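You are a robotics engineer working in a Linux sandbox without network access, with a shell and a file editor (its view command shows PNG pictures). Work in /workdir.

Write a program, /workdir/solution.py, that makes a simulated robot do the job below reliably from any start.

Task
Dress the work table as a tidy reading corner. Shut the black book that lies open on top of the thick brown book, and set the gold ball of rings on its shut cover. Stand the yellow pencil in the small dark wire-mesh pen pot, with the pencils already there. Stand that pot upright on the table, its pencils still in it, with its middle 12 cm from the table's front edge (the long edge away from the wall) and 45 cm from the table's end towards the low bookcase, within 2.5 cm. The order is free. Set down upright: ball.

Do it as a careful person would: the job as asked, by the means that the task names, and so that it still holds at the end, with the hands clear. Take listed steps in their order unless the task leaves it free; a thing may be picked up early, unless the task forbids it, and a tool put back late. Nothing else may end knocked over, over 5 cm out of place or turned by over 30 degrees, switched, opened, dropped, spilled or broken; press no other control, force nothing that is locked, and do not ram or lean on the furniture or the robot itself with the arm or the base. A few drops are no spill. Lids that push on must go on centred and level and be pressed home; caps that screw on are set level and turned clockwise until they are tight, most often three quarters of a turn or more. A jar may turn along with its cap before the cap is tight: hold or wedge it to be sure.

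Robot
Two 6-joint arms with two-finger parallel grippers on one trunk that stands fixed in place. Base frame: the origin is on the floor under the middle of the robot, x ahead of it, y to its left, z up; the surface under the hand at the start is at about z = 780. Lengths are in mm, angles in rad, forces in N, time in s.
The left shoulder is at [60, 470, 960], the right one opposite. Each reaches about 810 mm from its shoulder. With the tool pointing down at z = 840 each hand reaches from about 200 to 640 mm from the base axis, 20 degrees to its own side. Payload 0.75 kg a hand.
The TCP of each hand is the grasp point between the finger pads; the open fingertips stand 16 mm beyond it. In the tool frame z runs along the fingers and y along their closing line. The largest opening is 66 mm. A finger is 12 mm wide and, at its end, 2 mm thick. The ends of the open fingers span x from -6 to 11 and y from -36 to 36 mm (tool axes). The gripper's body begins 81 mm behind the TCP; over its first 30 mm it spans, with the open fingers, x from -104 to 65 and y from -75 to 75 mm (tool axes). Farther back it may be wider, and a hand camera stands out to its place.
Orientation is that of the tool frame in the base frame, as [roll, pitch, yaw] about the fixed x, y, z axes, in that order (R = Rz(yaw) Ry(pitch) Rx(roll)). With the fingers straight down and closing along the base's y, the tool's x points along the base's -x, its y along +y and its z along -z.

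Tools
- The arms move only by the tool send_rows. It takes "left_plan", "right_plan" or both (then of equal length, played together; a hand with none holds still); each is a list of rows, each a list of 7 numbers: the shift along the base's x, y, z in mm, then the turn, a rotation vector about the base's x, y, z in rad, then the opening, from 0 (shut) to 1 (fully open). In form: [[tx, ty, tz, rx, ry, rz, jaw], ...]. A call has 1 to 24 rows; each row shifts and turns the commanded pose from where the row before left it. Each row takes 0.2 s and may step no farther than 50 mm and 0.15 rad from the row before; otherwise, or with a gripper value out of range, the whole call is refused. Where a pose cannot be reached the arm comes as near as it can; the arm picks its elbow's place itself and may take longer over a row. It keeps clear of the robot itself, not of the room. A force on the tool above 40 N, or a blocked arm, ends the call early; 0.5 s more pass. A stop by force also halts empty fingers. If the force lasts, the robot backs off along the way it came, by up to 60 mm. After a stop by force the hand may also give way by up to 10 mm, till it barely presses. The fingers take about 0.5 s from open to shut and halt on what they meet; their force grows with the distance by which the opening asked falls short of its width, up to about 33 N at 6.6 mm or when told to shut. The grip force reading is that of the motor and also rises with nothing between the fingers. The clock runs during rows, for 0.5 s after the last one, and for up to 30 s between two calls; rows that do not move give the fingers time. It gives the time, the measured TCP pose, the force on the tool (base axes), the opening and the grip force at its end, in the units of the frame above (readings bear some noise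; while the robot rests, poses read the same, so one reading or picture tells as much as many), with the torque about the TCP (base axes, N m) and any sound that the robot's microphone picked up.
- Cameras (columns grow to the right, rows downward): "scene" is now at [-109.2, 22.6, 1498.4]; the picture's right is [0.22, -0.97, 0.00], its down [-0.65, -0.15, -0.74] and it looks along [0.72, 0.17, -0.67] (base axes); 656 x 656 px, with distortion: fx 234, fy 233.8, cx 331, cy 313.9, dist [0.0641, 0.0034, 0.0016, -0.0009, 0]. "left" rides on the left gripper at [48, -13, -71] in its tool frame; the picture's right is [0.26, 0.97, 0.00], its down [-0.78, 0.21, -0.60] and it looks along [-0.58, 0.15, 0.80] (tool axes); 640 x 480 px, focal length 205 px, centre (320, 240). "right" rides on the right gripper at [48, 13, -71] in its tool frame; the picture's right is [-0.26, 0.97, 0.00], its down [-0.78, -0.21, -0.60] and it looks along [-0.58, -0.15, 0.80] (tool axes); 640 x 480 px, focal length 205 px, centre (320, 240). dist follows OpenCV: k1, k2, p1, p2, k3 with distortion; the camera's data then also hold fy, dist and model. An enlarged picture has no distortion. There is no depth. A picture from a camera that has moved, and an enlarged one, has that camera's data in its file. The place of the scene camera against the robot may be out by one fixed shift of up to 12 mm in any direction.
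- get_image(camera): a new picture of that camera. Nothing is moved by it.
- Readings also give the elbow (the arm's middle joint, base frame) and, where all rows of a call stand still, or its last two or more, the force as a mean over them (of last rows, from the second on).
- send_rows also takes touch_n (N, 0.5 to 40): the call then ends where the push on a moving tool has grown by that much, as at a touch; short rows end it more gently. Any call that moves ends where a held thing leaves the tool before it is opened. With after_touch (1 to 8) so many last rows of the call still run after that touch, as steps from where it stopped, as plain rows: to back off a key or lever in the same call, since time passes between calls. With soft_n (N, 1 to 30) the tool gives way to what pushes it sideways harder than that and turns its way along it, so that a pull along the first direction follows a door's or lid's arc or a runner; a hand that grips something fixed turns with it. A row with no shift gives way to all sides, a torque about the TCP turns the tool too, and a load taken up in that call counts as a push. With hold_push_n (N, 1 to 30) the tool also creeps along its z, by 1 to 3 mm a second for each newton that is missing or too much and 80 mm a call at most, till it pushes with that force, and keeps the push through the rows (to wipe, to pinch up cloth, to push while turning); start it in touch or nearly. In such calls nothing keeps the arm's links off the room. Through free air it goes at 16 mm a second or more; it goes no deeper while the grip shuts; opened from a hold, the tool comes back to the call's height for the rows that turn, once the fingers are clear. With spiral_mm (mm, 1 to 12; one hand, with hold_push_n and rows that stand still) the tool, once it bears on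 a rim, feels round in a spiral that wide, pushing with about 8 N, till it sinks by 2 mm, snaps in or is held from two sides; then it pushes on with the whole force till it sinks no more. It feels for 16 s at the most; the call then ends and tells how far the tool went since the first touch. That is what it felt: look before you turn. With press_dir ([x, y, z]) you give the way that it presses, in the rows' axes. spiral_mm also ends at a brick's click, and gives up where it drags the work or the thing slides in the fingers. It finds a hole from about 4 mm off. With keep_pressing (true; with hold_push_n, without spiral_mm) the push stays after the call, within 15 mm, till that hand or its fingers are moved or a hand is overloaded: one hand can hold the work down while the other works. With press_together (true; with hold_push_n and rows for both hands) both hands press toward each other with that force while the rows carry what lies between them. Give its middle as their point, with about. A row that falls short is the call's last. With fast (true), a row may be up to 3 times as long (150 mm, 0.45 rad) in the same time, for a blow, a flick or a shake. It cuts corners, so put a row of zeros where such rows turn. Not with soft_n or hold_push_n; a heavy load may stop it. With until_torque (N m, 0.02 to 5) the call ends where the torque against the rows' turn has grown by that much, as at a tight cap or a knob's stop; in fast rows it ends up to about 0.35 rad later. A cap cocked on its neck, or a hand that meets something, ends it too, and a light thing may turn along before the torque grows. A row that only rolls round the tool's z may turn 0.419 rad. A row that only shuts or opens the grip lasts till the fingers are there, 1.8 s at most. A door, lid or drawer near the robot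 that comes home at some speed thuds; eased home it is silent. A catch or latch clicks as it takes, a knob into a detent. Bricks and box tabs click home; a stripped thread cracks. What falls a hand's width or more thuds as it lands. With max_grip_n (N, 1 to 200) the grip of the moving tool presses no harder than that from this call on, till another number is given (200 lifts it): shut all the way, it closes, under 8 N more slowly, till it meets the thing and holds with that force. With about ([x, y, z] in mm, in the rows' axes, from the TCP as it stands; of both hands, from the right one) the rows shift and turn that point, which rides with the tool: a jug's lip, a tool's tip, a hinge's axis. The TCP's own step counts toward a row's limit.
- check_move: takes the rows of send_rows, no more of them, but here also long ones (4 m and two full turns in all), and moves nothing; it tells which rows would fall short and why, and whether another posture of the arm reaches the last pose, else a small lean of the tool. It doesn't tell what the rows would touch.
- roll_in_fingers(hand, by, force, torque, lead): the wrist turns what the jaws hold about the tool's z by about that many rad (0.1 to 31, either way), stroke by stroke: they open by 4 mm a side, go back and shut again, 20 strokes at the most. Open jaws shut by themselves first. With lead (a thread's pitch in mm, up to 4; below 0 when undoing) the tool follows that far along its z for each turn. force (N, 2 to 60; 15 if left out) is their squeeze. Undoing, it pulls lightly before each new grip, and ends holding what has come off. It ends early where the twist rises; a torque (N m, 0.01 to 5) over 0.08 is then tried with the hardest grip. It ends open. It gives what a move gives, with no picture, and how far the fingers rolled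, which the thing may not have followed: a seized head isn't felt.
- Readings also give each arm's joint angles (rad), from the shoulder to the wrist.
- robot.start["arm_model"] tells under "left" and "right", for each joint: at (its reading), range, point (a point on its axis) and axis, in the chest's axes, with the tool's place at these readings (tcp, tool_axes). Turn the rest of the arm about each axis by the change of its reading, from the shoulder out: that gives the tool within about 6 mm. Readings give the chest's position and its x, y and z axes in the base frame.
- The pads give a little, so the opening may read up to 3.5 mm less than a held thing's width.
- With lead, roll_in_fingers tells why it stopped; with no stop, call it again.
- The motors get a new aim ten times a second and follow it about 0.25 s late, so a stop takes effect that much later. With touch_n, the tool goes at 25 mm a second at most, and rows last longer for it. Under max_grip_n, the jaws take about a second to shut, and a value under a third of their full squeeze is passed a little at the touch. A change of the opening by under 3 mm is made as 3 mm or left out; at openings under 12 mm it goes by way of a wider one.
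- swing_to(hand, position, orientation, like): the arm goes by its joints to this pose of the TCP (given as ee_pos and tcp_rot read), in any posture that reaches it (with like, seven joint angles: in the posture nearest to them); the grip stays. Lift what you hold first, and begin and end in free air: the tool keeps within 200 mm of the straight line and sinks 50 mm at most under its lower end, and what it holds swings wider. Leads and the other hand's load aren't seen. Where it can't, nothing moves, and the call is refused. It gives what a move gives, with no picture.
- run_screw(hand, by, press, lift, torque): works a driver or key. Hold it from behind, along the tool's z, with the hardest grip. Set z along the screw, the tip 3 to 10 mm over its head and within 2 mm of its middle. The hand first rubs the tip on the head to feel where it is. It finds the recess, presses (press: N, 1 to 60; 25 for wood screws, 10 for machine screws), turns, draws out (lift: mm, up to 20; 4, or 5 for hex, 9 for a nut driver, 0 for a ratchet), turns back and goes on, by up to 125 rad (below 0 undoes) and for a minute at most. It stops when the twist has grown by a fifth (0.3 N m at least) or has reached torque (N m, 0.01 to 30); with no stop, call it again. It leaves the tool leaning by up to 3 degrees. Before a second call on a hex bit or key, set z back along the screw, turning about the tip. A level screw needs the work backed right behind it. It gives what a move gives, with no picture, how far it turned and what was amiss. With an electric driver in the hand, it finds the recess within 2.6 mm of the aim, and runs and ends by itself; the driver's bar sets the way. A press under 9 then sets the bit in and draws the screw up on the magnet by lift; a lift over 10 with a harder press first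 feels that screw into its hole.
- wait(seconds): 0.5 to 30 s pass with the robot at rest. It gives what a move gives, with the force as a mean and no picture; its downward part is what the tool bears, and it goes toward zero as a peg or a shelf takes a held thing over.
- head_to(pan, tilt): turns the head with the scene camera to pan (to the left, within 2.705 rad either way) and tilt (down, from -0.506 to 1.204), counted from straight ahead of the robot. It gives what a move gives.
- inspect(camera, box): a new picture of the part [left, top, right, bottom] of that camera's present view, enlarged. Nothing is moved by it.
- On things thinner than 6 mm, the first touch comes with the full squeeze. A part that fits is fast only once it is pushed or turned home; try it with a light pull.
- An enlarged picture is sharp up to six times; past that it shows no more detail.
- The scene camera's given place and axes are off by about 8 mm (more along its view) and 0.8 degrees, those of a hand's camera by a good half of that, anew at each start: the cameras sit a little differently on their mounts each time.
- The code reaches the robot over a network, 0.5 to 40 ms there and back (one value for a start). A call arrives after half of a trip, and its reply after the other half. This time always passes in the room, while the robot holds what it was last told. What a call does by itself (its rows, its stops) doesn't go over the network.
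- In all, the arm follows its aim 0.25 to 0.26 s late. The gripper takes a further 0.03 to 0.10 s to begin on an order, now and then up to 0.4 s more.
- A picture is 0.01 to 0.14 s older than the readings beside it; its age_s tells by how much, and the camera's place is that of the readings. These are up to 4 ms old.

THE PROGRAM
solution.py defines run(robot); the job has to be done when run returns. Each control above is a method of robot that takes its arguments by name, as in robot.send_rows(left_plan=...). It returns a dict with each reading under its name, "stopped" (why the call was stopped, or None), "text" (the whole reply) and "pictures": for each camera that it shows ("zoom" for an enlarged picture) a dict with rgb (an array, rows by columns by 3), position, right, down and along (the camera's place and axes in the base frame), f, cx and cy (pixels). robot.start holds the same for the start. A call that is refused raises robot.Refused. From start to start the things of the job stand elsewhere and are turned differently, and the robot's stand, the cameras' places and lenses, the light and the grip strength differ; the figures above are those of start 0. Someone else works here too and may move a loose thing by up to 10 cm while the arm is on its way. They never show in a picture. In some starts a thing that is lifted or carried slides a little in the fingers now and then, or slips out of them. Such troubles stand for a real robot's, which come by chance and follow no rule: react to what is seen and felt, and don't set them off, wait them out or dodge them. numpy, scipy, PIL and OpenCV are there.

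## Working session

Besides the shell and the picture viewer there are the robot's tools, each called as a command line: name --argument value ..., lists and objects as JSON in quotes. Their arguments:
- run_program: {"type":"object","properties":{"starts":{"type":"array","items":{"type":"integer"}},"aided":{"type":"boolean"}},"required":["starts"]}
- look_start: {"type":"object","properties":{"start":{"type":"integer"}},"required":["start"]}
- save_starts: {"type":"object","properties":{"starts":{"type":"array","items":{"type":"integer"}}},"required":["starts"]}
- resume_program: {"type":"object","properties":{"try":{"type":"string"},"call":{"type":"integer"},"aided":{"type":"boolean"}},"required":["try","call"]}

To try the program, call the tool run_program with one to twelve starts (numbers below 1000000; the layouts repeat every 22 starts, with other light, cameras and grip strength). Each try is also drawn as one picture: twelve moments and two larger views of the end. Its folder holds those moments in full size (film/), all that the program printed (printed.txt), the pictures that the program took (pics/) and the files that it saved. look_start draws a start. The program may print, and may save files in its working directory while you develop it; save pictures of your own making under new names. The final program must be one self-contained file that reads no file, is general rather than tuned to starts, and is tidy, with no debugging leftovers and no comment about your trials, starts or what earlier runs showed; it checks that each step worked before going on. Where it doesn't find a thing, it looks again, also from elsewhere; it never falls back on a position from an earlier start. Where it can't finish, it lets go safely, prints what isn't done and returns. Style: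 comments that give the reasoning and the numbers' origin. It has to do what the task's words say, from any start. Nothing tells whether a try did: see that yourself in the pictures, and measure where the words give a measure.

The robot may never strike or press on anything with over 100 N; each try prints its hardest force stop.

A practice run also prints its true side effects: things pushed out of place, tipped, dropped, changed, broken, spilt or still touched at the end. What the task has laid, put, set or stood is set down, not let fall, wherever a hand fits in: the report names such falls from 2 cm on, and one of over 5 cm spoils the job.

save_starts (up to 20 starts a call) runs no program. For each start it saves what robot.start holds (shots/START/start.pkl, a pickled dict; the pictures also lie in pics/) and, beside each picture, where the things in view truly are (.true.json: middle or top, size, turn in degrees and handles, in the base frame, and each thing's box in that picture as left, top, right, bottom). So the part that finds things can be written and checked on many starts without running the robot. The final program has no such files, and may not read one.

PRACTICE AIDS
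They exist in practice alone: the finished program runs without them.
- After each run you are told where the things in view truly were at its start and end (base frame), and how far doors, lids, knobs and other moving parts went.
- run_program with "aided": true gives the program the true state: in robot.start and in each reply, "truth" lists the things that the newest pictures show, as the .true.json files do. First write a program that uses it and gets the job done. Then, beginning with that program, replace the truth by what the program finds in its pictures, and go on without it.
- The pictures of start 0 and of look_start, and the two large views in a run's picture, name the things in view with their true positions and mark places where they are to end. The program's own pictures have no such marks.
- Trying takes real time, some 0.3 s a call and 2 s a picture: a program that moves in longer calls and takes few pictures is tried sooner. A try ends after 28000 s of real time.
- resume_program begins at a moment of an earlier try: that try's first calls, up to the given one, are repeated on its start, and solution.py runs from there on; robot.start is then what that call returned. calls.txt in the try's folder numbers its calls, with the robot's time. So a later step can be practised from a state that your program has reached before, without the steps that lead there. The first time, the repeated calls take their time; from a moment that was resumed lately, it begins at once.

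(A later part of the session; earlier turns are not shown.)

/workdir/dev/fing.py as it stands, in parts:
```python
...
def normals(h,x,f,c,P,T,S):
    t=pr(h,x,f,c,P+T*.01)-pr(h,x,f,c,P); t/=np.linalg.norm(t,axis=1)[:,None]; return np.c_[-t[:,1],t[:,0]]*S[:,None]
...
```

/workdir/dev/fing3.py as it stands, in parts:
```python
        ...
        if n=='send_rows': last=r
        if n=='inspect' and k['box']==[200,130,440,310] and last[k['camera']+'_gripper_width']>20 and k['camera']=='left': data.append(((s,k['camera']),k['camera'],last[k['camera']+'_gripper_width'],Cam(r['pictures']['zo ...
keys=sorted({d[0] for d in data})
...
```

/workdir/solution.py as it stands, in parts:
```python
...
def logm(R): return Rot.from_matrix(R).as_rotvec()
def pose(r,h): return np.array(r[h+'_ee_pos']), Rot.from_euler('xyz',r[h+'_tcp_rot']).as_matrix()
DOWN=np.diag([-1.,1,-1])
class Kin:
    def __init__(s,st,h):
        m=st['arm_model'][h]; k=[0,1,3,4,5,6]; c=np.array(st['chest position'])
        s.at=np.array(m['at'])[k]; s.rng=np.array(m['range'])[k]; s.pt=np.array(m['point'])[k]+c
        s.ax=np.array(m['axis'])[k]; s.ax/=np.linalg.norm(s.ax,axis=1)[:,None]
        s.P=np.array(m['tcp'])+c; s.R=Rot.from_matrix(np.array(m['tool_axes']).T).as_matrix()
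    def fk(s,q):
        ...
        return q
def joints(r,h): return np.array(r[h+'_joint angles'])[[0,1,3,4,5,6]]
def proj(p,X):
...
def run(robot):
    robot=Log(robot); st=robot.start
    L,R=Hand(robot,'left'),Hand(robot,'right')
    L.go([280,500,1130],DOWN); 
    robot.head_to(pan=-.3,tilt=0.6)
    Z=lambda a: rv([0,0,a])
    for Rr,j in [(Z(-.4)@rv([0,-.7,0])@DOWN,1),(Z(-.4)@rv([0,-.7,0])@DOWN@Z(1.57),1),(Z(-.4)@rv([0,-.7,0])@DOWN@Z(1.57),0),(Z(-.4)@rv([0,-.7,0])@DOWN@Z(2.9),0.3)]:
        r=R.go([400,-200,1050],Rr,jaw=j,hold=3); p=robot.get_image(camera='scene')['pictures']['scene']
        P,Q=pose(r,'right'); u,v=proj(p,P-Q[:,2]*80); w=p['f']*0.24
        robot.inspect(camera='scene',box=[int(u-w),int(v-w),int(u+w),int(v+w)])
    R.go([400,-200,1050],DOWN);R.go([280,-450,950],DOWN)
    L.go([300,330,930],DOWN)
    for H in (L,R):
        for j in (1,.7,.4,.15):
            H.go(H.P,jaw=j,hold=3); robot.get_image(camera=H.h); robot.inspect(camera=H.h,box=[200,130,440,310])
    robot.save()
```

View /workdir/pics/a.png

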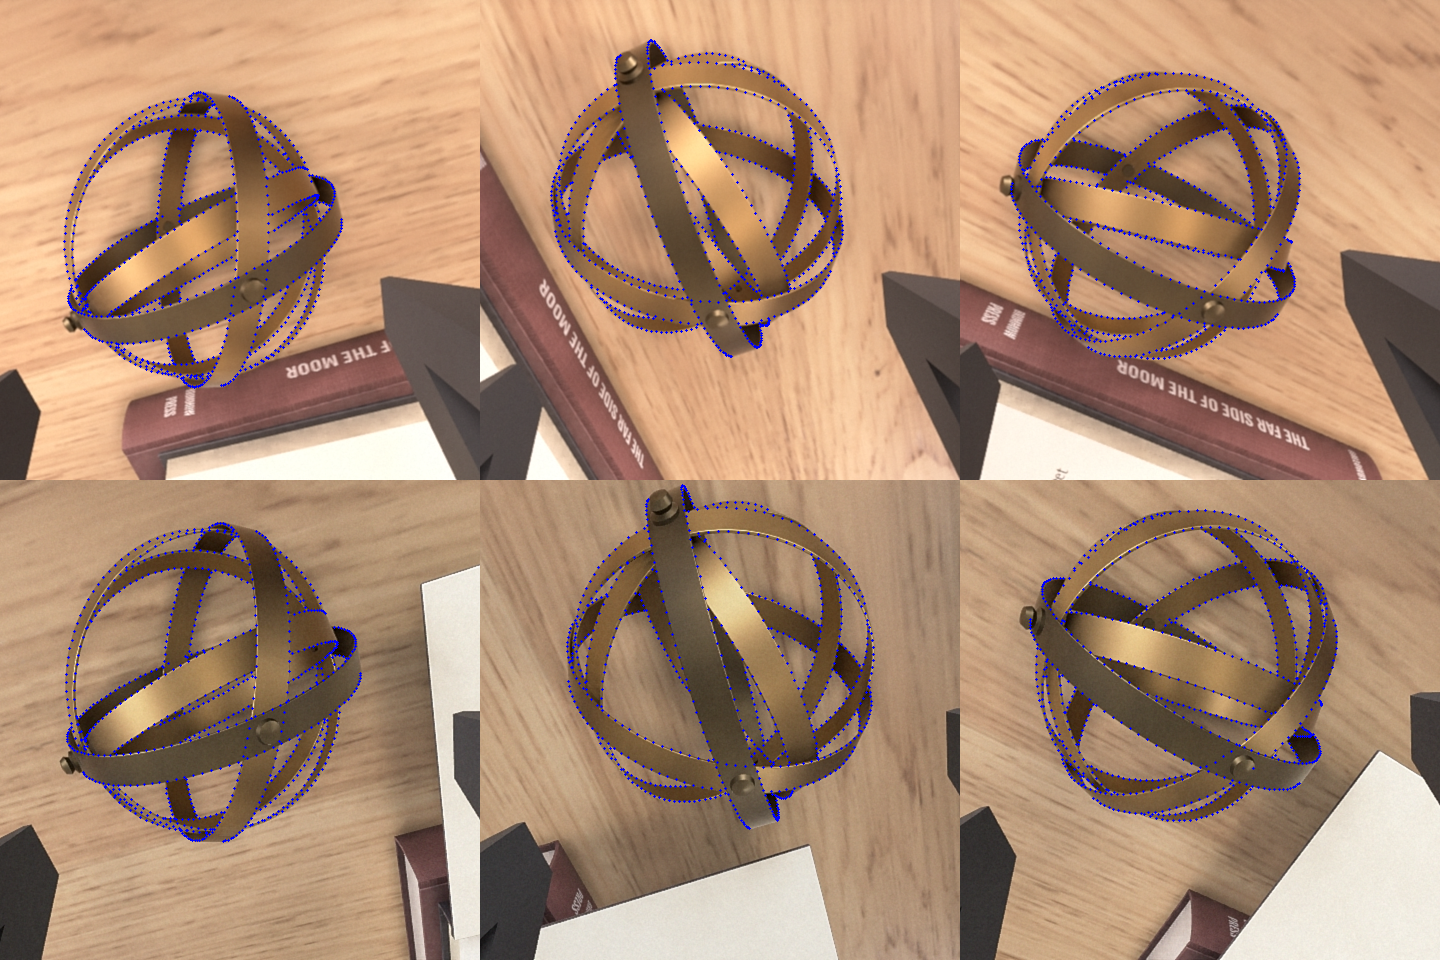

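```bash
mkdir -p /workdir/src; cd /workdir; cat > src/10_geometry.py <<'E'
import cv2
import numpy as np
from scipy.optimize import least_squares
from scipy.spatial.transform import Rotation

# Lengths are in mm and angles in rad unless a name or comment says degrees.
TABLE_Z = 780.0
UP = np.array([0.0, 0.0, 1.0])
TOOL_DOWN = np.diag([-1.0, 1.0, -1.0])  # fingers down, closing along y


class Failed(Exception):
    """A step did not work; the text says how."""


# ---------------------------------------------------------------- geometry

def turn(vector):
    return Rotation.from_rotvec(vector).as_matrix()


def turn_vector(matrix):
    return Rotation.from_matrix(matrix).as_rotvec()


def yaw(angle):
    return turn([0.0, 0.0, angle])


def norm(v):
    return np.linalg.norm(v, axis=-1)


def unit(v):
    v = np.asarray(v, float)
    return v / np.maximum(norm(v), 1e-9)[..., None]


def heading(angle):
    return np.array([np.cos(angle), np.sin(angle), 0.0])


def azimuth(v):
    return np.arctan2(v[1], v[0])


def tool_frame(along, closing):
    """Tool axes with the fingers along `along`, closing as nearly along `closing` as can be."""
    z = unit(along)
    y = unit(closing - z * (closing @ z))
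    return np.column_stack([np.cross(y, z), y, z])


def between(a, b, share):
    """The pose (place, axes) that lies `share` of the way from pose a to pose b."""
    return a[0] + share * (b[0] - a[0]), turn(share * turn_vector(b[1] @ a[1].T)) @ a[1]


def lattice(*axes):
    return np.stack(np.meshgrid(*axes, indexing="ij"), -1).reshape(-1, len(axes))


# ---------------------------------------------------------------- pictures

class View:
    """A picture without distortion, and the pose of the camera that took it."""

    def __init__(self, picture):
        self.rgb = picture["rgb"]
        self.place = np.array(picture["position"], float)
        axes = np.column_stack([picture["right"], picture["down"], picture["along"]])
        self.axes = Rotation.from_matrix(axes).as_matrix()
        self.f = picture["f"]
        self.centre = np.array([picture["cx"], picture["cy"]])

    def project(self, points):
        local = (points - self.place) @ self.axes
        return local[..., :2] / np.maximum(local[..., 2:], 1.0) * self.f + self.centre

    def rays(self, pixels):
        flat = (pixels - self.centre) / self.f
        return np.concatenate([flat, np.ones_like(flat[..., :1])], -1) @ self.axes.T

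    def on_plane(self, pixels, height=TABLE_Z):
        rays = self.rays(pixels)
        return self.place + rays * (height - self.place[2]) / rays[..., 2:]

    def shows(self, pixels, margin=1):
        size = np.array(self.rgb.shape[1::-1])
        return np.all((pixels >= margin) & (pixels < size - 1 - margin), axis=-1)

    def across(self, points, directions):
        """Pixels of points on lines, and the unit normals of those lines in the picture."""
        pixels = self.project(points)
        along = unit(self.project(points + 0.1 * directions) - pixels)
        return pixels, np.stack([-along[..., 1], along[..., 0]], -1)


def sample(image, pixels):
    """Values of a float image at sub-pixel places of any array shape; zero outside."""
    flat = pixels.reshape(-1, 2).astype(np.float32)
    count = len(flat)
    # remap wants a two-dimensional list of places with sides under 32768.
    flat = np.concatenate([flat, np.zeros((1024 - count % 1024, 2), np.float32)])
    values = cv2.remap(image, flat.reshape(-1, 1024, 2), None, cv2.INTER_LINEAR)
    return values.reshape(-1, *image.shape[2:])[:count].reshape(pixels.shape[:-1] + image.shape[2:])


def blur(image, sigma):
    return cv2.GaussianBlur(image.astype(np.float32), (0, 0), sigma)


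def disc(radius):
    return cv2.getStructuringElement(cv2.MORPH_ELLIPSE, (2 * radius + 1, 2 * radius + 1))


def tones(rgb, sigma=1.0):
    """Log red/green, log green/blue and log green: a colour cast or the exposure only shifts them."""
    logs = np.log(blur(rgb, sigma) + 4)
    return np.stack([logs[..., 0] - logs[..., 1], logs[..., 1] - logs[..., 2], logs[..., 1]], -1)


def edge_field(rgb, sigma):
    """Colour edges as vectors of doubled angle, so that it doesn't matter which side is darker."""
    logs = blur(np.log(rgb.astype(np.float32) + 8), sigma)
    gx, gy = cv2.Sobel(logs, -1, 1, 0) / 8, cv2.Sobel(logs, -1, 0, 1) / 8
    xx, xy, yy = (gx * gx).sum(-1), (gx * gy).sum(-1), (gy * gy).sum(-1)
    return np.stack([xx - yy, 2 * xy], -1) / np.sqrt(xx + yy + 1e-4)[..., None]


def edge_strength(field, pixels, normals):
    """How strong an edge with these normals is at these pixels; negative for one that crosses."""
    value = sample(field, pixels)
    nx, ny = normals[..., 0], normals[..., 1]
    return value[..., 0] * (nx * nx - ny * ny) + value[..., 1] * 2 * nx * ny


def snap(strength, pixels, normals, reach):
    """Slides each pixel along its normal to the best `strength` within reach, near ones preferred."""
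    steps = np.linspace(-reach, reach, 33)
    values = strength(pixels[:, None] + steps[:, None] * normals[:, None], normals[:, None])
    best = (values * (1 - 0.3 * (steps / reach) ** 2)).argmax(1)
    return pixels + steps[best, None] * normals, values[np.arange(len(best)), best]


def rise(image):
    """A strength for snap(): how much the image grows along the normal."""
    return lambda pixels, normals: sample(image, pixels + normals) - sample(image, pixels - normals)


def outline_points(segments, count):
    """Points spread over the middle of each (from, to) segment, and the segments' directions."""
    segments = np.asarray(segments, float)
    spans = segments[:, 1] - segments[:, 0]
    shares = np.linspace(0.1, 0.9, count)[:, None]
    points = segments[:, None, 0] + shares * spans[:, None]
    return points.reshape(-1, 3), np.repeat(unit(spans), count, axis=0)
E
cat > src/20_table.py <<'E'


# ---------------------------------------------------------------- the table as a map

# The arms read their pose several degrees wrong, so the table's wood grain is the reference:
# the head camera maps it, and each picture of a hand camera is matched against that map.
# A map has one pixel per mm, rows along x and columns along y, over all that the arms reach.
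MAP_CORNER = np.array([140.0, -800.0])
MAP_SHAPE = (760, 1550)
MAP_XY = lattice(np.arange(MAP_SHAPE[0]), np.arange(MAP_SHAPE[1])).reshape(*MAP_SHAPE, 2) + MAP_CORNER
MAP_XY = MAP_XY.astype(np.float32)


def map_points(cells, height=TABLE_Z):
    cells = np.asarray(cells, float)
    return np.concatenate([cells + MAP_CORNER, np.full_like(cells[..., :1], height)], -1)


def map_pixels(points):
    return (np.asarray(points)[..., :2] - MAP_CORNER)[..., ::-1]


def flatten(view, height=TABLE_Z, coarsest=3.5):
    """A picture as a map of the level plane at `height`, and where it has detail (mm a pixel)."""
    offset = map_points([0, 0], height) - view.place
    to_camera = view.axes.T @ np.column_stack([[0, 1, 0], [1, 0, 0], offset])
    lens = np.array([[view.f, 0, view.centre[0]], [0, view.f, view.centre[1]], [0, 0, 1]])

    def warp(image):
        return cv2.warpPerspective(image, lens @ to_camera, MAP_SHAPE[::-1],
                                   flags=cv2.INTER_LINEAR | cv2.WARP_INVERSE_MAP)

    depth = (MAP_XY - MAP_CORNER.astype(np.float32)) @ to_camera[2, 1::-1] + to_camera[2, 2]
    # One pixel covers depth^3 / (f^2 * height of the camera) square mm of the plane.
    deepest = ((coarsest * view.f) ** 2 * max(view.place[2] - height, 1.0)) ** (1 / 3)
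    seen = warp(np.full(view.rgb.shape[:2], 255, np.uint8)) == 255
    return warp(view.rgb), seen & (depth > 20) & (depth < deepest)


def wood_tone(rgb, seen):
    """The tones of bare wood in a map: the commonest warm colour of the table's front part."""
    tone = tones(rgb, 1.5)
    warm = seen & (tone[..., 0] + tone[..., 1] > 0.15) & (tone[..., 1] < 0.7) & (tone[..., 2] > 4)
    front = warm & (MAP_XY[..., 0] > 260) & (MAP_XY[..., 0] < 620) & (abs(MAP_XY[..., 1] + 100) < 620)
    if front.sum() < 1000:
        raise Failed("the table is not in view")
    return tone, np.median(tone[front], axis=0)


def bare_wood(rgb, seen):
    tone, wood = wood_tone(rgb, seen)
    # The grain and soft shadows stay within these shifts of tone; the things on the table don't.
    return seen & np.all(abs(tone - wood) < [0.11, 0.15, 0.6], axis=-1)


def grain(rgb, seen):
    """The fine pattern of the wood at even contrast, zero elsewhere, and where the wood is."""
    wood = cv2.morphologyEx(bare_wood(rgb, seen).astype(np.uint8), cv2.MORPH_CLOSE, disc(2))
    wood = cv2.erode(wood, disc(2)).astype(np.float32)

    def smooth(image, sigma):
        return blur(image * wood, sigma) / (blur(wood, sigma) + 1e-4)

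    light = np.log(rgb.astype(np.float32).mean(-1) + 4)
    fine = smooth(light, 1.1) - smooth(light, 4)
    return np.clip(fine / np.sqrt(smooth(fine * fine, 8) + 1e-5), -2.5, 2.5) * wood, wood


def mosaic(views, height=TABLE_Z):
    rgb, seen = np.zeros(MAP_SHAPE + (3,), np.uint8), np.zeros(MAP_SHAPE, bool)
    for view in views:
        part, inside = flatten(view, height)
        rgb[inside] = part[inside]
        seen |= inside
    return rgb, seen


def peak_offset(left, middle, right):
    return 0.5 * (left - right) / min(left - 2 * middle + right, -1e-9)


class GrainMap:
    PATCH = 22  # half the side of a patch: enough streaks to be unique

    def __init__(self, views):
        self.grain, self.wood = grain(*mosaic(views))

    def match(self, view, reach):
        """Pixels of a hand camera's view and the table points they show, sought within reach."""
        pattern, wood = grain(*flatten(view))
        half = self.PATCH
        side = (2 * half + 1,) * 2
        usable = cv2.blur(wood, side) > 0.7
        usable &= cv2.blur(self.wood, side) > (0.1 if reach > 20 else 0.6)
        # Some 400 patches spread evenly over what is usable.
        step = int(max(9, np.sqrt(usable.sum() / 400)))
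        cells = np.argwhere(usable[half:-half:step, half:-half:step]) * step + half
        pairs = []
        for i, j in cells:
            patch = pattern[i - half:i + half + 1, j - half:j + half + 1]
            top, left = max(i - half - reach, 0), max(j - half - reach, 0)
            window = self.grain[top:i + half + reach + 1, left:j + half + reach + 1]
            score = cv2.matchTemplate(window, patch, cv2.TM_CCORR) / ((patch ** 2).sum() + 1e-6)
            a, b = np.unravel_index(score.argmax(), score.shape)
            if score[a, b] > 0.25 and 0 < a < len(score) - 1 and 0 < b < score.shape[1] - 1:
                pairs.append([i, j, top + half + a + peak_offset(*score[a - 1:a + 2, b]),
                              left + half + b + peak_offset(*score[a, b - 1:b + 2])])
        if len(pairs) < 16:
            raise Failed("too little wood grain in view")
        pairs = np.array(pairs)
        _, agree = cv2.findHomography(pairs[:, :2], pairs[:, 2:], cv2.RANSAC,
                                      3.0 if reach > 20 else 1.5, maxIters=5000)
        if agree is None or agree.sum() < 16:
            raise Failed("the wood grain in view doesn't match the map")
        pairs = pairs[agree.ravel() > 0]
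        return view.project(map_points(pairs[:, :2])), map_points(pairs[:, 2:])


class Head:
    """The head camera. It keeps one pose, so that one correction of that pose holds throughout."""

    def __init__(self, robot):
        self.robot = robot
        robot.head_to(pan=0.0, tilt=0.87)  # towards the middle of the table, 500 ahead
        robot.wait(seconds=0.5)
        self.whole = robot.get_image(camera="scene")["pictures"]["scene"]
        self.told = View(self.whole)
        self.place, self.axes = self.told.place, self.told.axes

    def posed(self, view):
        view.place, view.axes = self.place, self.axes
        return view

    def zoom(self, point, radius):
        """An enlarged picture of all within `radius` of a point."""
        local = (np.asarray(point, float) - self.place) @ self.axes
        flat = local[:2] / local[2]
        k1, k2 = self.whole["dist"][:2]
        middle = flat * (1 + k1 * (flat @ flat) + k2 * (flat @ flat) ** 2) * self.told.f + self.told.centre
        half = self.told.f * radius / local[2]
        middle = np.clip(middle, half, np.array(self.told.rgb.shape[1::-1]) - half)
        box = [int(v) for v in (*(middle - half), *(middle + half))]
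        return self.posed(View(self.robot.inspect(camera="scene", box=box)["pictures"]["zoom"]))

    def sweep(self):
        """Three pictures that cover the table at about 1 mm a pixel."""
        return [self.zoom([470, y, TABLE_Z], 290) for y in (-420, 320, -50)]

    def level(self, sightings):
        """Corrects the camera's tilt: only at the right tilt is the map a true likeness of the
        table, which the hand cameras' (view, pixels, map points) fit without strain."""
        pivot = np.array([450.0, -50.0, TABLE_Z])

        def tilted(x):
            lean = turn([x[0] / 500, x[1] / 500, 0])
            return lean, pivot + lean @ (self.place - pivot)

        def misfit(x):
            lean, place = tilted(x)
            parts = [x[:2] / 10]  # the stated error of about 1 degree
            for (view, pixels, points), move in zip(sightings, x[2:].reshape(-1, 6)):
                ends = []
                for origin, rays in ((place, (points - self.place) @ lean.T),
                                     (view.place + move[:3], view.rays(pixels) @ turn(move[3:] / 200).T)):
                    ends.append(origin[:2] + rays[:, :2] * (TABLE_Z - origin[2]) / rays[:, 2:])
                parts.append((ends[0] - ends[1]).ravel() / 0.5)
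            return np.concatenate(parts)

        lean, self.place = tilted(least_squares(misfit, np.zeros(2 + 6 * len(sightings)), loss="soft_l1").x)
        self.axes = lean @ self.axes

    def rescale(self, factor):
        """Corrects the camera's distance from the table, which sets the map's scale."""
        pivot = np.array([450.0, -50.0, TABLE_Z])
        self.place = pivot + factor * (self.place - pivot)
E
cat > src/30_arm.py <<'E'


# ---------------------------------------------------------------- the arms

# All hand poses below are those of the "tip": the point midway between the fingers' ends, with
# the tool's axes. The ends span x from -6 to 11 and stand 16 beyond the TCP.
TIP = np.array([2.5, 0.0, 16.0])
WIDEST = 66.0
# One finger's outline as its camera sees it, from the back over the end to the pad's far edge:
# (x, distance behind the pad, z), triangulated from pictures at several openings.
FINGER_OUTLINE = np.array([[[9.35, 8.9, -20], [5, 1.4, 0]], [[5, 0, 0], [-5, 0, 0]], [[-5, 0, 0], [-9, 0, -28]]])
REAL_JOINTS = [0, 1, 3, 4, 5, 6]  # the third of the seven that are listed never moves
LEVER = np.array([1, 1, 1, 200, 200, 200.0])  # weighs turns against shifts by the hand's length


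class Chain:
    """The kinematics of one arm, for single postures or arrays of them."""

    def __init__(self, start, side):
        model = start["arm_model"][side]
        chest = np.array(start["chest position"])
        self.zero = np.array(model["at"])[REAL_JOINTS]
        self.range = np.array(model["range"])[REAL_JOINTS]
        self.points = np.array(model["point"])[REAL_JOINTS] + chest
        self.lines = unit(np.array(model["axis"])[REAL_JOINTS])
        self.axes = Rotation.from_matrix(np.array(model["tool_axes"]).T).as_matrix()
        self.tip = np.array(model["tcp"]) + chest + self.axes @ TIP
        self.shoulder = self.points[1]

    def forward(self, q):
        """The tip's place and axes, and the Jacobian."""
        spin, shift = np.broadcast_to(np.eye(3), q.shape[:-1] + (3, 3)), np.zeros(q.shape[:-1] + (3,))
        lines, points = [], []
        for joint, (line, point) in enumerate(zip(self.lines, self.points)):
            lines.append(spin @ line)
            points.append(spin @ point + shift)
            spin = spin @ turn((q[..., joint, None] - self.zero[joint]) * line)
            shift = points[-1] - spin @ point
        place = spin @ self.tip + shift
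        lines, points = np.stack(lines, -2), np.stack(points, -2)
        jacobian = np.concatenate([np.cross(lines, place[..., None, :] - points), lines], -1)
        return place, spin @ self.axes, np.swapaxes(jacobian, -1, -2)

    def inverse(self, place, axes, q):
        """The posture next to q that gives this pose, and how far it stays off."""
        q = np.array(np.broadcast_to(q, place.shape[:-1] + (6,)))
        for _ in range(40):
            at, frame, jacobian = self.forward(q)
            error = np.concatenate([place - at, turn_vector(axes @ np.swapaxes(frame, -1, -2))], -1) * LEVER
            if abs(error).max() < 0.02:
                break
            weighted = np.swapaxes(jacobian, -1, -2) * LEVER
            damped = weighted @ np.swapaxes(weighted, -1, -2) + 25 * np.eye(6)
            step = np.linalg.solve(damped, weighted @ error[..., None])[..., 0]
            q += step / np.maximum(1, abs(step).max(-1, keepdims=True) / 0.4)
        return q, norm(error)

    def posture(self, place, axes):
        """The elbow-up posture with the wrist bent down that gives this pose, and how far it stays off."""
        pan = self.lines[0, 2]
        out = place - 200 * axes[..., 2] - self.shoulder
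        bearing = np.arctan2(out[..., 1], out[..., 0])
        roll = np.arctan2(-axes[..., 1, 0], -axes[..., 0, 0]) - bearing
        roll = (roll + np.pi) % (2 * np.pi) - np.pi
        one = np.ones_like(bearing)
        guess = np.stack([pan * bearing, 0 * one, 1.4 * one, 0 * one, 1.3 * one, -pan * roll], -1)
        q, miss = self.inverse(place, axes, guess)
        q[..., 5] = (q[..., 5] + np.pi) % (2 * np.pi) - np.pi
        return q, miss

    def slack(self, q, miss):
        """How far a posture is from any joint's end, a stretched elbow or a straight wrist."""
        ends = np.minimum(q - self.range[:, 0], self.range[:, 1] - q).min(-1)
        return np.where(miss < 0.5, np.minimum(ends, np.minimum(q[..., 2] - 0.45, q[..., 4] - 0.15)), -1.0)


class Arm:
    """Moves one hand to true poses. What the readings get wrong is modelled as an offset of each
    joint and a shift of the whole arm, which every sighting of the table brings up to date."""

    def __init__(self, robot, side):
        self.robot, self.side = robot, side
        self.chain = Chain(robot.start, side)
        self.error = np.zeros(9)
        self.doubt = np.diag([0.04] * 6 + [12.0] * 3) ** 2
        self.opening = WIDEST
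        self.read(robot.start)
        self.aim = self.told
        self.q_sighted = self.q
        camera = View(robot.start["pictures"][side])
        self.told_mount = (camera.place - self.told[0]) @ self.told[1], self.told[1].T @ camera.axes
        self.mount = self.told_mount

    def read(self, reply):
        axes = Rotation.from_euler("xyz", reply[self.side + "_tcp_rot"]).as_matrix()
        self.told = np.array(reply[self.side + "_ee_pos"]) + axes @ TIP, axes
        # The pose is given with more digits than the joint angles.
        self.q = self.chain.inverse(*self.told, np.array(reply[self.side + "_joint angles"])[REAL_JOINTS])[0]
        self.width = reply[self.side + "_gripper_width"]
        self.force = np.array(reply[self.side + "_force"])

    def true_pose(self, q, error):
        place, axes, _ = self.chain.forward(q + error[:6])
        return place + error[6:], axes

    @property
    def pose(self):
        return self.true_pose(self.q, self.error)

    def posture(self, place, axes):
        """Joint readings for true poses, and their slack (negative if out of reach)."""
        q, miss = self.chain.posture(place - self.error[6:], axes)
        q = q - self.error[:6]
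        return q, self.chain.slack(q, miss)

    def posture_near(self, pose, q):
        q, miss = self.chain.inverse(pose[0] - self.error[6:], pose[1], q + self.error[:6])
        q = q - self.error[:6]
        if miss > 1 or np.any(q < self.chain.range[:, 0]) or np.any(q > self.chain.range[:, 1]):
            raise Failed(f"the {self.side} arm can't reach {pose[0].round()}")
        return q

    # ---- moving

    def send(self, aims, **options):
        """Plays one row for each aim, a pose as the arm itself reckons it."""
        for first in range(0, len(aims), 24):
            rows = []
            for place, axes in aims[first:first + 24]:
                shift = (place - axes @ TIP) - (self.aim[0] - self.aim[1] @ TIP)
                rows.append([*map(float, shift), *map(float, turn_vector(axes @ self.aim[1].T)),
                             float(self.opening / WIDEST)])
                self.aim = place, axes
            reply = self.robot.send_rows(**{self.side + "_plan": rows}, **options)
            self.read(reply)
            # Friction leaves the hand up to about 12 mm from its aim. After a stop, or with
            # more than that, the aim that the robot keeps is no longer the one kept here.
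            if reply["stopped"] or norm(self.aim[0] - self.told[0]) > 25:
                self.aim = self.told
            if reply["stopped"]:
                raise Failed(f"the {self.side} arm was stopped: {reply['stopped']}")

    def steps(self, aims, pace):
        """Fills in aims so that a row goes `pace` mm at most, and turns 1/250 of that."""
        filled, last = [], self.aim
        for aim in aims:
            size = max(norm(aim[0] - last[0]), 250 * norm(turn_vector(aim[1] @ last[1].T)))
            count = int(size / pace) + 1
            filled += [between(last, aim, (k + 1) / count) for k in range(count)]
            last = aim
        return filled

    def follow(self, poses, pace=20.0):
        """Goes straight from one true pose to the next."""
        q, last, aims = self.q, self.pose, []
        for pose in poses:
            count = int(max(norm(pose[0] - last[0]) / 40, norm(turn_vector(pose[1] @ last[1].T)) / 0.2)) + 1
            for k in range(count):
                q = self.posture_near(between(last, pose, (k + 1) / count), q)
                aims.append(self.chain.forward(q)[:2])
            last = pose
        self.send(self.steps(aims, pace))

    def swing(self, pose, pace=30.0):
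        """Goes by the joints to a true pose; both ends are high above the things."""
        q, slack = self.posture(*pose)
        if slack < 0:
            raise Failed(f"the {self.side} arm can't reach {pose[0].round()}")
        count = int(abs(q - self.q).max() / 0.1) + 2
        places, axes, _ = self.chain.forward(np.linspace(self.q, q, count)[1:])
        # A path by the joints sags in the middle; keep it at least as high as its lower end.
        places[:, 2] = np.maximum(places[:, 2], min(self.told[0][2], places[-1, 2]))
        self.send(self.steps(list(zip(places, axes)), pace))

    def settle(self, pose, within=1.0, tries=10):
        """Works against the joints' friction, by moving the aim on by what is still missing, till
        the hand is within so many mm, and half as many degrees, of the pose."""
        wanted = self.chain.forward(self.posture_near(pose, self.q))[:2]
        gain, before = np.ones(6), None
        for _ in range(tries):
            missing = np.concatenate([wanted[0] - self.told[0], turn_vector(wanted[1] @ self.told[1].T)])
            if norm(missing[:3]) < within and norm(missing[3:]) < within * np.radians(0.5):
                return True
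            jacobian = self.chain.forward(self.q)[2]
            lacking = np.linalg.solve(jacobian, missing)
            if before is not None:
                # A joint that stuck is urged harder, by up to 6 mrad, a third of its dead band.
                stuck = lacking * before > 0.6 * before * before
                gain = np.where(stuck, np.minimum(gain * 1.6, 4.0), 0.8)
            step = jacobian @ (lacking + np.clip((gain - 1) * lacking, -0.006, 0.006))
            before = lacking
            aim = self.aim[0] + step[:3], turn(step[3:]) @ self.aim[1]
            if norm(aim[0] - self.told[0]) > 20:
                break  # more than friction is in the way
            self.send(self.steps([aim], 10.0))
        return False

    def rest(self, rows=2):
        self.send([self.aim] * rows)

    def open_to(self, opening, **options):
        self.opening = opening
        self.send([self.aim] * 3, **options)

    # ---- seeing

    def posture_of(self, view):
        """The joint readings at which a picture was taken, from the camera pose that came with it."""
        axes = view.axes @ self.told_mount[1].T
        return self.chain.inverse(view.place - axes @ self.told_mount[0], axes, self.q)[0]

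    def put_camera(self, view, q, error):
        place, axes = self.true_pose(q, error)
        view.place, view.axes = place + axes @ self.mount[0], axes @ self.mount[1]
        return view

    def picture(self):
        return View(self.robot.get_image(camera=self.side)["pictures"][self.side])

    def enlarged(self, middle, half):
        """The part of the camera's view within `half` pixels up and down from a pixel."""
        half = np.array([half * 4 / 3, half])
        middle = np.clip(middle, half, [640, 480] - half)
        box = [int(v) for v in (*(middle - half), *(middle + half))]
        return View(self.robot.inspect(camera=self.side, box=box)["pictures"]["zoom"])

    def zoom(self, point, radius):
        """An enlarged picture, with its true pose, of all within `radius` of a point."""
        whole = self.put_camera(View(self.robot.start["pictures"][self.side]), self.q, self.error)
        depth = max((point - whole.place) @ whole.axes[:, 2], 30.0)
        view = self.enlarged(whole.project(point), min(whole.f * radius / depth, 240))
        return self.put_camera(view, self.posture_of(view), self.error)

    def sight(self, table):
        """Finds the hand's true pose from the grain. Gives the view, and the matches in it."""
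        self.rest()
        view = self.picture()
        q = self.posture_of(view)
        # Play in the joints changes the error by some tenths of a degree after any move, and
        # their sag by about a degree for each rad travelled.
        drift = 0.006 + 0.015 * abs(q - self.q_sighted).max()
        doubt = self.doubt + np.diag([drift] * 6 + [0.5] * 3) ** 2
        spread = np.linalg.cholesky(doubt)
        # The patches tolerate about 4 degrees of twist; the first sighting may be off by 10.
        for twist in (0.0, 0.08, -0.08, 0.16, -0.16):
            self.put_camera(view, q, self.error)
            view.axes = yaw(twist) @ view.axes
            try:
                for reach in (55, 10, 4):
                    pixels, points = table.match(view, reach)

                    def misfit(x):
                        self.put_camera(view, q, self.error + spread @ x)
                        return np.concatenate([(view.on_plane(pixels) - points)[:, :2].ravel() / 0.7, x])

                    fit = least_squares(misfit, np.zeros(9), loss="soft_l1")
                    residue = misfit(fit.x)[:-9]
            except Failed:
                continue
            if np.median(abs(residue)) < 1.5 and norm(fit.x) < 12:
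                self.error = self.error + spread @ fit.x
                self.doubt = spread @ np.linalg.inv(fit.jac.T @ fit.jac + 0.1 * np.eye(9)) @ spread.T
                self.q_sighted = q
                return view, pixels, points
        raise Failed(f"the {self.side} hand can't find itself over the table")

    def find_fingers(self):
        """Measures where the camera sits relative to the fingers, from their outlines at two
        openings: the mount is out by up to 10 mm, more than the fine grips allow."""
        shots = []
        for opening in (36.0, WIDEST):
            self.open_to(opening)
            view = self.enlarged([320, 220], 90)
            view.place, view.axes = self.told_mount
            sides = np.repeat([-1, 1], 30)[:, None]
            points, directions = outline_points(np.concatenate(
                [FINGER_OUTLINE * [1, s, 1] + [0, s * self.width / 2, 0] for s in (-1, 1)]), 10)
            outward = view.across(points, directions)[1] * sides
            # The fingers are darker than all but few things behind them.
            shots.append((view, points, outward, np.minimum(view.rgb.max(-1), 140)))
        shifts = lattice(*[np.arange(-18, 18.1, 1.0)] * 3)
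        score = sum(rise(blur(light, 3))(view.project(points - shifts[:, None]), 4 * outward).mean(1)
                    for view, points, outward, light in shots)
        x = np.concatenate([shifts[score.argmax()], np.zeros(3)])

        def pixels_of(x, view, points):
            view.place, view.axes = self.told_mount[0] + x[:3], turn(x[3:]) @ self.told_mount[1]
            return view.project(points)

        for reach in (8, 3):
            edges = [snap(rise(blur(light, 0.8)), pixels_of(x, view, points), outward, reach)
                     for view, points, outward, light in shots]

            def misfit(x):
                parts = [((pixels_of(x, view, points) - found) * outward).sum(1)[strength > 8]
                         for (view, points, outward, _), (found, strength) in zip(shots, edges)]
                return np.concatenate(parts + [x[3:] / 0.003])  # its turn is within half a degree

            fit = least_squares(misfit, x, loss="soft_l1", x_scale=[1, 1, 1, 0.01, 0.01, 0.01])
            x = fit.x
        if np.sum(abs(fit.fun[:-3]) < 2) < 75:
            raise Failed(f"the {self.side} hand's fingers can't be made out")
        self.mount = self.told_mount[0] + x[:3], turn(x[3:]) @ self.told_mount[1]
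E
cat > dev/log.py <<'E'


import pickle
class Log:
    def __init__(s,robot): s._r=robot; s.start=robot.start; s.Refused=robot.Refused; s.L=[('start',{},robot.start)]
    def __getattr__(s,n):
        def f(**k):
            r=getattr(s._r,n)(**k); s.L.append((n,k,r)); return r
        return f
    def note(s,name,x): s.L.append(('note',name,x))
    def save(s): pickle.dump(s.L,open('log.pkl','wb'))
np.set_printoptions(precision=1,suppress=True,linewidth=170)
E
cat > dev/t1.py <<'E'
def run(robot):
    robot=Log(robot)
    try: go(robot)
    finally: robot.save()
def go(robot):
    L,R=Arm(robot,'left'),Arm(robot,'right')
    for a,s in((L,1),(R,-1)): a.swing((np.array([290.,s*500,1100]),TOOL_DOWN))
    head=Head(robot); views=head.sweep(); table=GrainMap(views); S=[]
    for a,s in((L,1),(R,-1)):
        a.find_fingers(); print(a.side,'mount',a.mount[0]-a.told_mount[0],np.degrees(turn_vector(a.mount[1]@a.told_mount[1].T)))
        S.append(a.sight(table)); print(np.degrees(a.error[:6]),a.error[6:],len(S[-1][1]))
        a.swing((np.array([340.,s*250-50,1060]),TOOL_DOWN))
        S.append(a.sight(table)); print(np.degrees(a.error[:6]),a.error[6:],len(S[-1][1]))
        a.swing((np.array([290.,s*500,1100]),TOOL_DOWN))
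    p0=head.place; a0=head.axes; head.level(S); print('level',head.place-p0,np.degrees(turn_vector(head.axes@a0.T)))
    robot.note('head',(head.place,head.axes)); robot.note('S',[(v.place,v.axes) for v,_,_ in S])
    table=GrainMap([head.posed(v) for v in views])
    for P,Rr in [([350,250,1000],TOOL_DOWN),([350,250,870],TOOL_DOWN),([350,250,820],TOOL_DOWN),([350,250,805],TOOL_DOWN),([350,200,900],yaw(-.7)@turn([0,.5,0])@TOOL_DOWN),([350,200,950],yaw(-.7)@turn([0,-.9,0])@TOOL_DOWN),([450,200,950],yaw(-.7)@turn([0,-.4,0])@TOOL_DOWN)]:
        pose=(np.array(P,float),Rr); L.follow([pose]); e=L.pose[0]-P; n=len(robot.L); ok=L.settle(pose); n=len(robot.L)-n; e2=L.pose[0]-P; b=L.pose
        try: m=len(L.sight(table)[1])
        except Failed as x: m=str(x)
        print(P,'after follow',e,'settle',ok,n,e2,'sight',m,L.pose[0]-b[0],np.degrees(turn_vector(L.pose[1]@b[1].T)))
    L.swing((np.array([290.,500,1100]),TOOL_DOWN))
    for roll in (0,1.57):
        R.swing((np.array([400.,0,1050]),yaw(1.3)@turn([0,-1.2,0])@TOOL_DOWN@yaw(roll-.6)))
        v=head.zoom(R.pose[0]-R.pose[1][:,2]*110,150); robot.note('hand',(R.pose,v.place,v.axes))
E
cat src/*.py dev/log.py dev/t1.py > solution.py; python3 -c "
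import pickle,numpy as np,solution as S
st=pickle.load(open('shots/0/start.pkl','rb'))
for h in('left','right'):
    c=S.Chain(st,h); print(c.lines[0],c.lines[5])
    P=np.array([[400,0,900.],[300,200 if h=='left' else -200,850]]); R=np.array([S.yaw(1)@S.TOOL_DOWN,S.yaw(-1)@S.TOOL_DOWN]); q,m=c.posture(P,R); print(q,m,c.slack(q,m))
"
```

```text
[ 0.  0. -1.] [0. 0. 1.]
[[ 0.9  1.   0.5  0.   1.7  1.9]
 [ 0.8  0.2  2.  -0.   0.9 -0.2]] [0. 0.] [0.  0.8]
[0. 0. 1.] [-0. -0. -1.]
[[ 0.9  1.   0.4 -0.   1.7 -0.1]
 [ 0.8  0.2  2.   0.   0.9  1.8]] [0. 0.] [-0.1  0.8]
```

run_program --starts '[19,2]' --aided true

```text
start 19: the program ran to its end; ended at 129 s after 111 calls; force stops 0; side effects: none; picture: runs/007_start19/film.png
truly, at the start (base frame, mm): pencil middle [605.0, 223.0, 784.0], turned 22.0 degrees; pen pot middle [580.0, 100.0, 829.0], turned -90.0 degrees; cover of marsh and meadowsweet middle [397.0, -100.0, 834.0], turned to 185.0 degrees (shut 0.0, open 185.0); ring ball ornament middle [355.0, -290.0, 813.0], turned -54.0 degrees; book middle [530.0, -101.0, 825.0], turned -90.0 degrees; work table top top [666.0, -50.0, 780.0], turned -90.0 degrees; inner swivel ring middle [355.0, -290.0, 813.0], turned to -2.6 degrees (shut 0.0, open 360.0); outer swivel ring middle [355.0, -290.0, 813.0], turned to -24.5 degrees (shut 0.0, open 360.0); middle swivel ring middle [355.0, -290.0, 813.0], turned to -56.2 degrees (shut 0.0, open 360.0); pages of marsh and meadowsweet middle [528.0, -101.0, 833.0], turned to -0.0 degrees (shut 0.0, open 180.0); cover of the far side of the moor middle [524.0, -100.0, 819.0], turned to -0.0 degrees (shut 0.0, open 185.0); pencil middle [570.0, 84.0, 857.0], turned -91.0 degrees; pencil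 middle [583.0, 83.0, 856.0], turned -99.0 degrees
truly, at the end (base frame, mm): pencil middle [605.0, 223.0, 784.0], turned 22.0 degrees; pen pot middle [580.0, 100.0, 829.0], turned -90.0 degrees; cover of marsh and meadowsweet middle [397.0, -100.0, 834.0], turned to 185.0 degrees (shut 0.0, open 185.0); ring ball ornament middle [355.0, -290.0, 813.0], turned -54.0 degrees; book middle [530.0, -101.0, 825.0], turned -90.0 degrees; work table top top [666.0, -50.0, 780.0], turned -90.0 degrees; pages of marsh and meadowsweet middle [528.0, -101.0, 833.0], turned to -0.0 degrees (shut 0.0, open 180.0); cover of the far side of the moor middle [524.0, -100.0, 819.0], turned to -0.0 degrees (shut 0.0, open 185.0); pages of the far side of the moor middle [518.0, -100.0, 809.0], turned to -0.0 degrees (shut 0.0, open 180.0); pencil middle [570.0, 84.0, 857.0], turned -91.0 degrees; pencil middle [583.0, 83.0, 856.0], turned -99.0 degrees; book middle [520.0, -100.0, 790.0], turned -90.0 degrees; inner swivel ring middle [355.0, -290.0, 813.0], turned to -2.6 degrees (shut 0.0, open 360.0); outer swivel ring middle [355.0, -290.0, 813.0], turned to -24.5 degrees (shut 0.0, open 360.0); middle swivel ring middle [355.0, -290.0, 813.0], turned to -56.2 degrees (shut 0.0, open 360.0); loan card middle [580.0, -310.0, 781.0], turned -96.0 degrees
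truly, parts that move: cover of marsh and meadowsweet turns from 0 (shut) to 185 (open) degrees: 185 at the start, 185 to 185 on the way, 185 at the end; inner swivel ring turns from 0 (shut) to 360 (open) degrees: -2.6 at the start, -2.6 to -2.6 on the way, -2.6 at the end; outer swivel ring turns from 0 (shut) to 360 (open) degrees: -24.5 at the start, -24.5 to -24.5 on the way, -24.5 at the end; middle swivel ring turns from 0 (shut) to 360 (open) degrees: -56.2 at the start, -56.2 to -56.2 on the way, -56.2 at the end; pages of marsh and meadowsweet turns from 0 (shut) to 180 (open) degrees: -0 at the start, -0 to -0 on the way, -0 at the end; cover of the far side of the moor turns from 0 (shut) to 185 (open) degrees: -0 at the start, -0 to -0 on the way, -0 at the end; spray bottle trigger turns from 0 (shut) to 20 (open) degrees: -0 at the start, -0 to -0 on the way, -0 at the end; pages of the far side of the moor turns from 0 (shut) to 180 (open) degrees: -0 at the start, -0 to -0 on the way, -0 at the end
left mount [-5.1  2.   1.3] [0.5 0.  0.2]
[ 0.3  1.5 -1.6 -2.6  0.3 -2.3] [14.7 12.9 18.1] 412
[ 1.6  2.7 -1.1 -2.6 -0.5 -0.6] [ 9.1 18.3 20.1] 379
right mount [-4.7  0.4  4.7] [-0.6  0.1 -0. ]
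[-3.5 -1.2  0.4  5.8 -1.2  3.1] [-5.   0.7 -6.9] 359
[-3.3  0.4 -1.2  4.5 -0.8  3.2] [-11.8   5.1  -1.6] 375
level [ 7.7 13.7  5. ] [-1.1  0.6  0. ]
[350, 250, 1000] after follow [-3.5  4.5  2.1] settle False 10 [0.7 0.1 0.8] sight 365 [-0.4  1.4 -4.6] [-0.8  0.3  0.5]
[350, 250, 870] after follow [-0.7  1.1  6.9] settle False 10 [-1.   1.2 -1.3] sight 382 [ 5.  -3.5 -1.8] [ 0.1 -0.1  0.3]
[350, 250, 820] after follow [-1.6  0.4  7.2] settle False 10 [ 0.9 -0.5  1.7] sight 348 [ 1.1 -0.5  0.2] [-0.  -0.2  0.1]
[350, 250, 805] after follow [-0.4  0.1  7.6] settle False 10 [-1.8  0.6  0.2] sight 374 [ 0.4 -0.  -0.2] [ 0. -0.  0.]
[350, 200, 900] after follow [-1.5  1.6  2.2] settle True 7 [-0.9  0.3 -0.3] sight 382 [ 2.5 -2.3  5.8] [-0.4 -0.  -0.6]
[350, 200, 950] after follow [-0.   2.3 -4.2] settle True 4 [-0.1  0.8 -0.1] sight 375 [ -5.9   8.  -14. ] [-0.2  1.2  0.4]
[450, 200, 950] after follow [-4.6  1.  -0.2] settle False 5 [-1.1 -0.6 -3. ] sight 362 [ 4.4 -3.1  5.9] [-0.4 -1.  -0.1]

start 2: the program ran to its end; ended at 103 s after 79 calls; force stops 0; side effects: none; picture: runs/007_start2/film.png
truly, at the start (base frame, mm): pencil middle [538.0, 144.0, 784.0], turned -43.0 degrees; pen pot middle [530.0, 0.0, 829.0], turned -90.0 degrees; cover of marsh and meadowsweet middle [346.0, -201.0, 841.0], turned to 179.0 degrees (shut 0.0, open 185.0); ring ball ornament middle [274.0, -204.0, 810.0], turned 98.0 degrees; book middle [479.0, -201.0, 825.0], turned -90.0 degrees; work table top top [616.0, -150.0, 780.0], turned -90.0 degrees; pages of marsh and meadowsweet middle [477.0, -201.0, 833.0], turned to -0.0 degrees (shut 0.0, open 180.0); cover of the far side of the moor middle [474.0, -200.0, 819.0], turned to -0.0 degrees (shut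 0.0, open 185.0); pages of the far side of the moor middle [468.0, -200.0, 809.0], turned to -0.0 degrees (shut 0.0, open 180.0); book middle [470.0, -200.0, 790.0], turned -90.0 degrees; middle swivel ring middle [274.0, -204.0, 810.0], turned to 28.2 degrees (shut 0.0, open 360.0); outer swivel ring middle [274.0, -204.0, 810.0], turned to 64.8 degrees (shut 0.0, open 360.0); inner swivel ring middle [274.0, -204.0, 810.0], turned to -10.3 degrees (shut 0.0, open 360.0); pencil middle [520.0, -16.0, 857.0], turned -91.0 degrees; loan card middle [530.0, -410.0, 781.0], turned -96.0 degrees; pencil middle [533.0, -17.0, 856.0], turned -99.0 degrees
truly, at the end (base frame, mm): pencil middle [538.0, 144.0, 784.0], turned -43.0 degrees; pen pot middle [530.0, 0.0, 829.0], turned -90.0 degrees; cover of marsh and meadowsweet middle [346.0, -201.0, 841.0], turned to 179.0 degrees (shut 0.0, open 185.0); ring ball ornament middle [274.0, -204.0, 810.0], turned 98.0 degrees; book middle [479.0, -201.0, 825.0], turned -90.0 degrees; work table top top [616.0, -150.0, 780.0], turned -90.0 degrees; pencil middle [520.0, -16.0, 857.0], turned -91.0 degrees; pencil middle [533.0, -17.0, 856.0], turned -99.0 degrees; pages of marsh and meadowsweet middle [477.0, -201.0, 833.0], turned to -0.0 degrees (shut 0.0, open 180.0); cover of the far side of the moor middle [474.0, -200.0, 819.0], turned to -0.0 degrees (shut 0.0, open 185.0); pages of the far side of the moor middle [468.0, -200.0, 809.0], turned to -0.0 degrees (shut 0.0, open 180.0); book middle [470.0, -200.0, 790.0], turned -90.0 degrees; middle swivel ring middle [274.0, -204.0, 810.0], turned to 28.2 degrees (shut 0.0, open 360.0); outer swivel ring middle [274.0, -204.0, 810.0], turned to 64.8 degrees (shut 0.0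, open 360.0); inner swivel ring middle [274.0, -204.0, 810.0], turned to -10.3 degrees (shut 0.0, open 360.0); cover of mending old books middle [685.0, -254.0, 805.0], turned to -0.0 degrees (shut 0.0, open 185.0)
truly, parts that move: cover of marsh and meadowsweet turns from 0 (shut) to 185 (open) degrees: 179 at the start, 179 to 179 on the way, 179 at the end; pages of marsh and meadowsweet turns from 0 (shut) to 180 (open) degrees: -0 at the start, -0 to -0 on the way, -0 at the end; cover of the far side of the moor turns from 0 (shut) to 185 (open) degrees: -0 at the start, -0 to -0 on the way, -0 at the end; pages of the far side of the moor turns from 0 (shut) to 180 (open) degrees: -0 at the start, -0 to -0 on the way, -0 at the end; middle swivel ring turns from 0 (shut) to 360 (open) degrees: 28.2 at the start, 28.2 to 28.2 on the way, 28.2 at the end; outer swivel ring turns from 0 (shut) to 360 (open) degrees: 64.8 at the start, 64.8 to 64.8 on the way, 64.8 at the end; inner swivel ring turns from 0 (shut) to 360 (open) degrees: -10.3 at the start, -10.3 to -10.3 on the way, -10.3 at the end; spray bottle trigger turns from 0 (shut) to 20 (open) degrees: -0 at the start, -0 to -0 on the way, -0 at the end
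left mount [-1.2  4.1  7. ] [0.6 0.  0.4]
[ 4.1 -0.9  0.8 -4.2  0.6 -0.6] [ -5.9 -12.6  -1.9] 400
[ 2.  -0.7  0.8 -4.3  1.  -2.6] [ -3.8 -20.5  -2.6] 386
right mount [ 2.  -5.  -2.9] [-0.1  0.1  0.2]
[-1.1 -0.9  0.3  2.5  1.2 -0.9] [-10.  -20.2   2.4] 395
[-0.9  0.5 -0.4  2.3  1.  -0.7] [-15.7 -19.1   3.2] 408
level [ 0.5 -3.5  0.6] [ 0.3  0.  -0. ]
[350, 250, 1000] after follow [-4.   5.9  5.4] settle True 1 [-0.2 -0.5 -0. ] sight 416 [ 2.  -0.8  1.2] [ 0.2 -0.2 -0.2]
[350, 250, 870] after follow [-1.6  1.3 11.3] settle False 0 [-1.6  1.3 11.3] sight 375 [-1.6  1.1 -0.6] [ 0.2 -0.1  0.2]
[350, 250, 820] after follow [-0.4  1.5 10.7] settle False 0 [-0.4  1.5 10.7] sight 405 [-0.3  0.8 -1.6] [0.3 0.1 0.2]
[350, 250, 805] after follow [-0.4  1.9 10.6] settle False 0 [-0.4  1.9 10.6] sight 387 [ 0.1  0.3 -0.8] [ 0. -0.  0.]
[350, 200, 900] after follow [-2.5  4.6  5.6] settle True 2 [-0.1 -0.4 -0.3] sight 396 [-0.2 -0.9 -1.6] [-1.   0.4 -0.4]
[350, 200, 950] after follow [-1.8  0.2  0.5] settle False 10 [0.2 0.8 2.3] sight 333 [ 2.   2.7 -0.3] [0.2 0.4 0.9]
[450, 200, 950] after follow [-4.2  2.3  3.6] settle False 10 [-0.2  0.5  2. ] sight 358 [-1.4 -3.7 -0.2] [-0.2 -0.3 -0.3]
```

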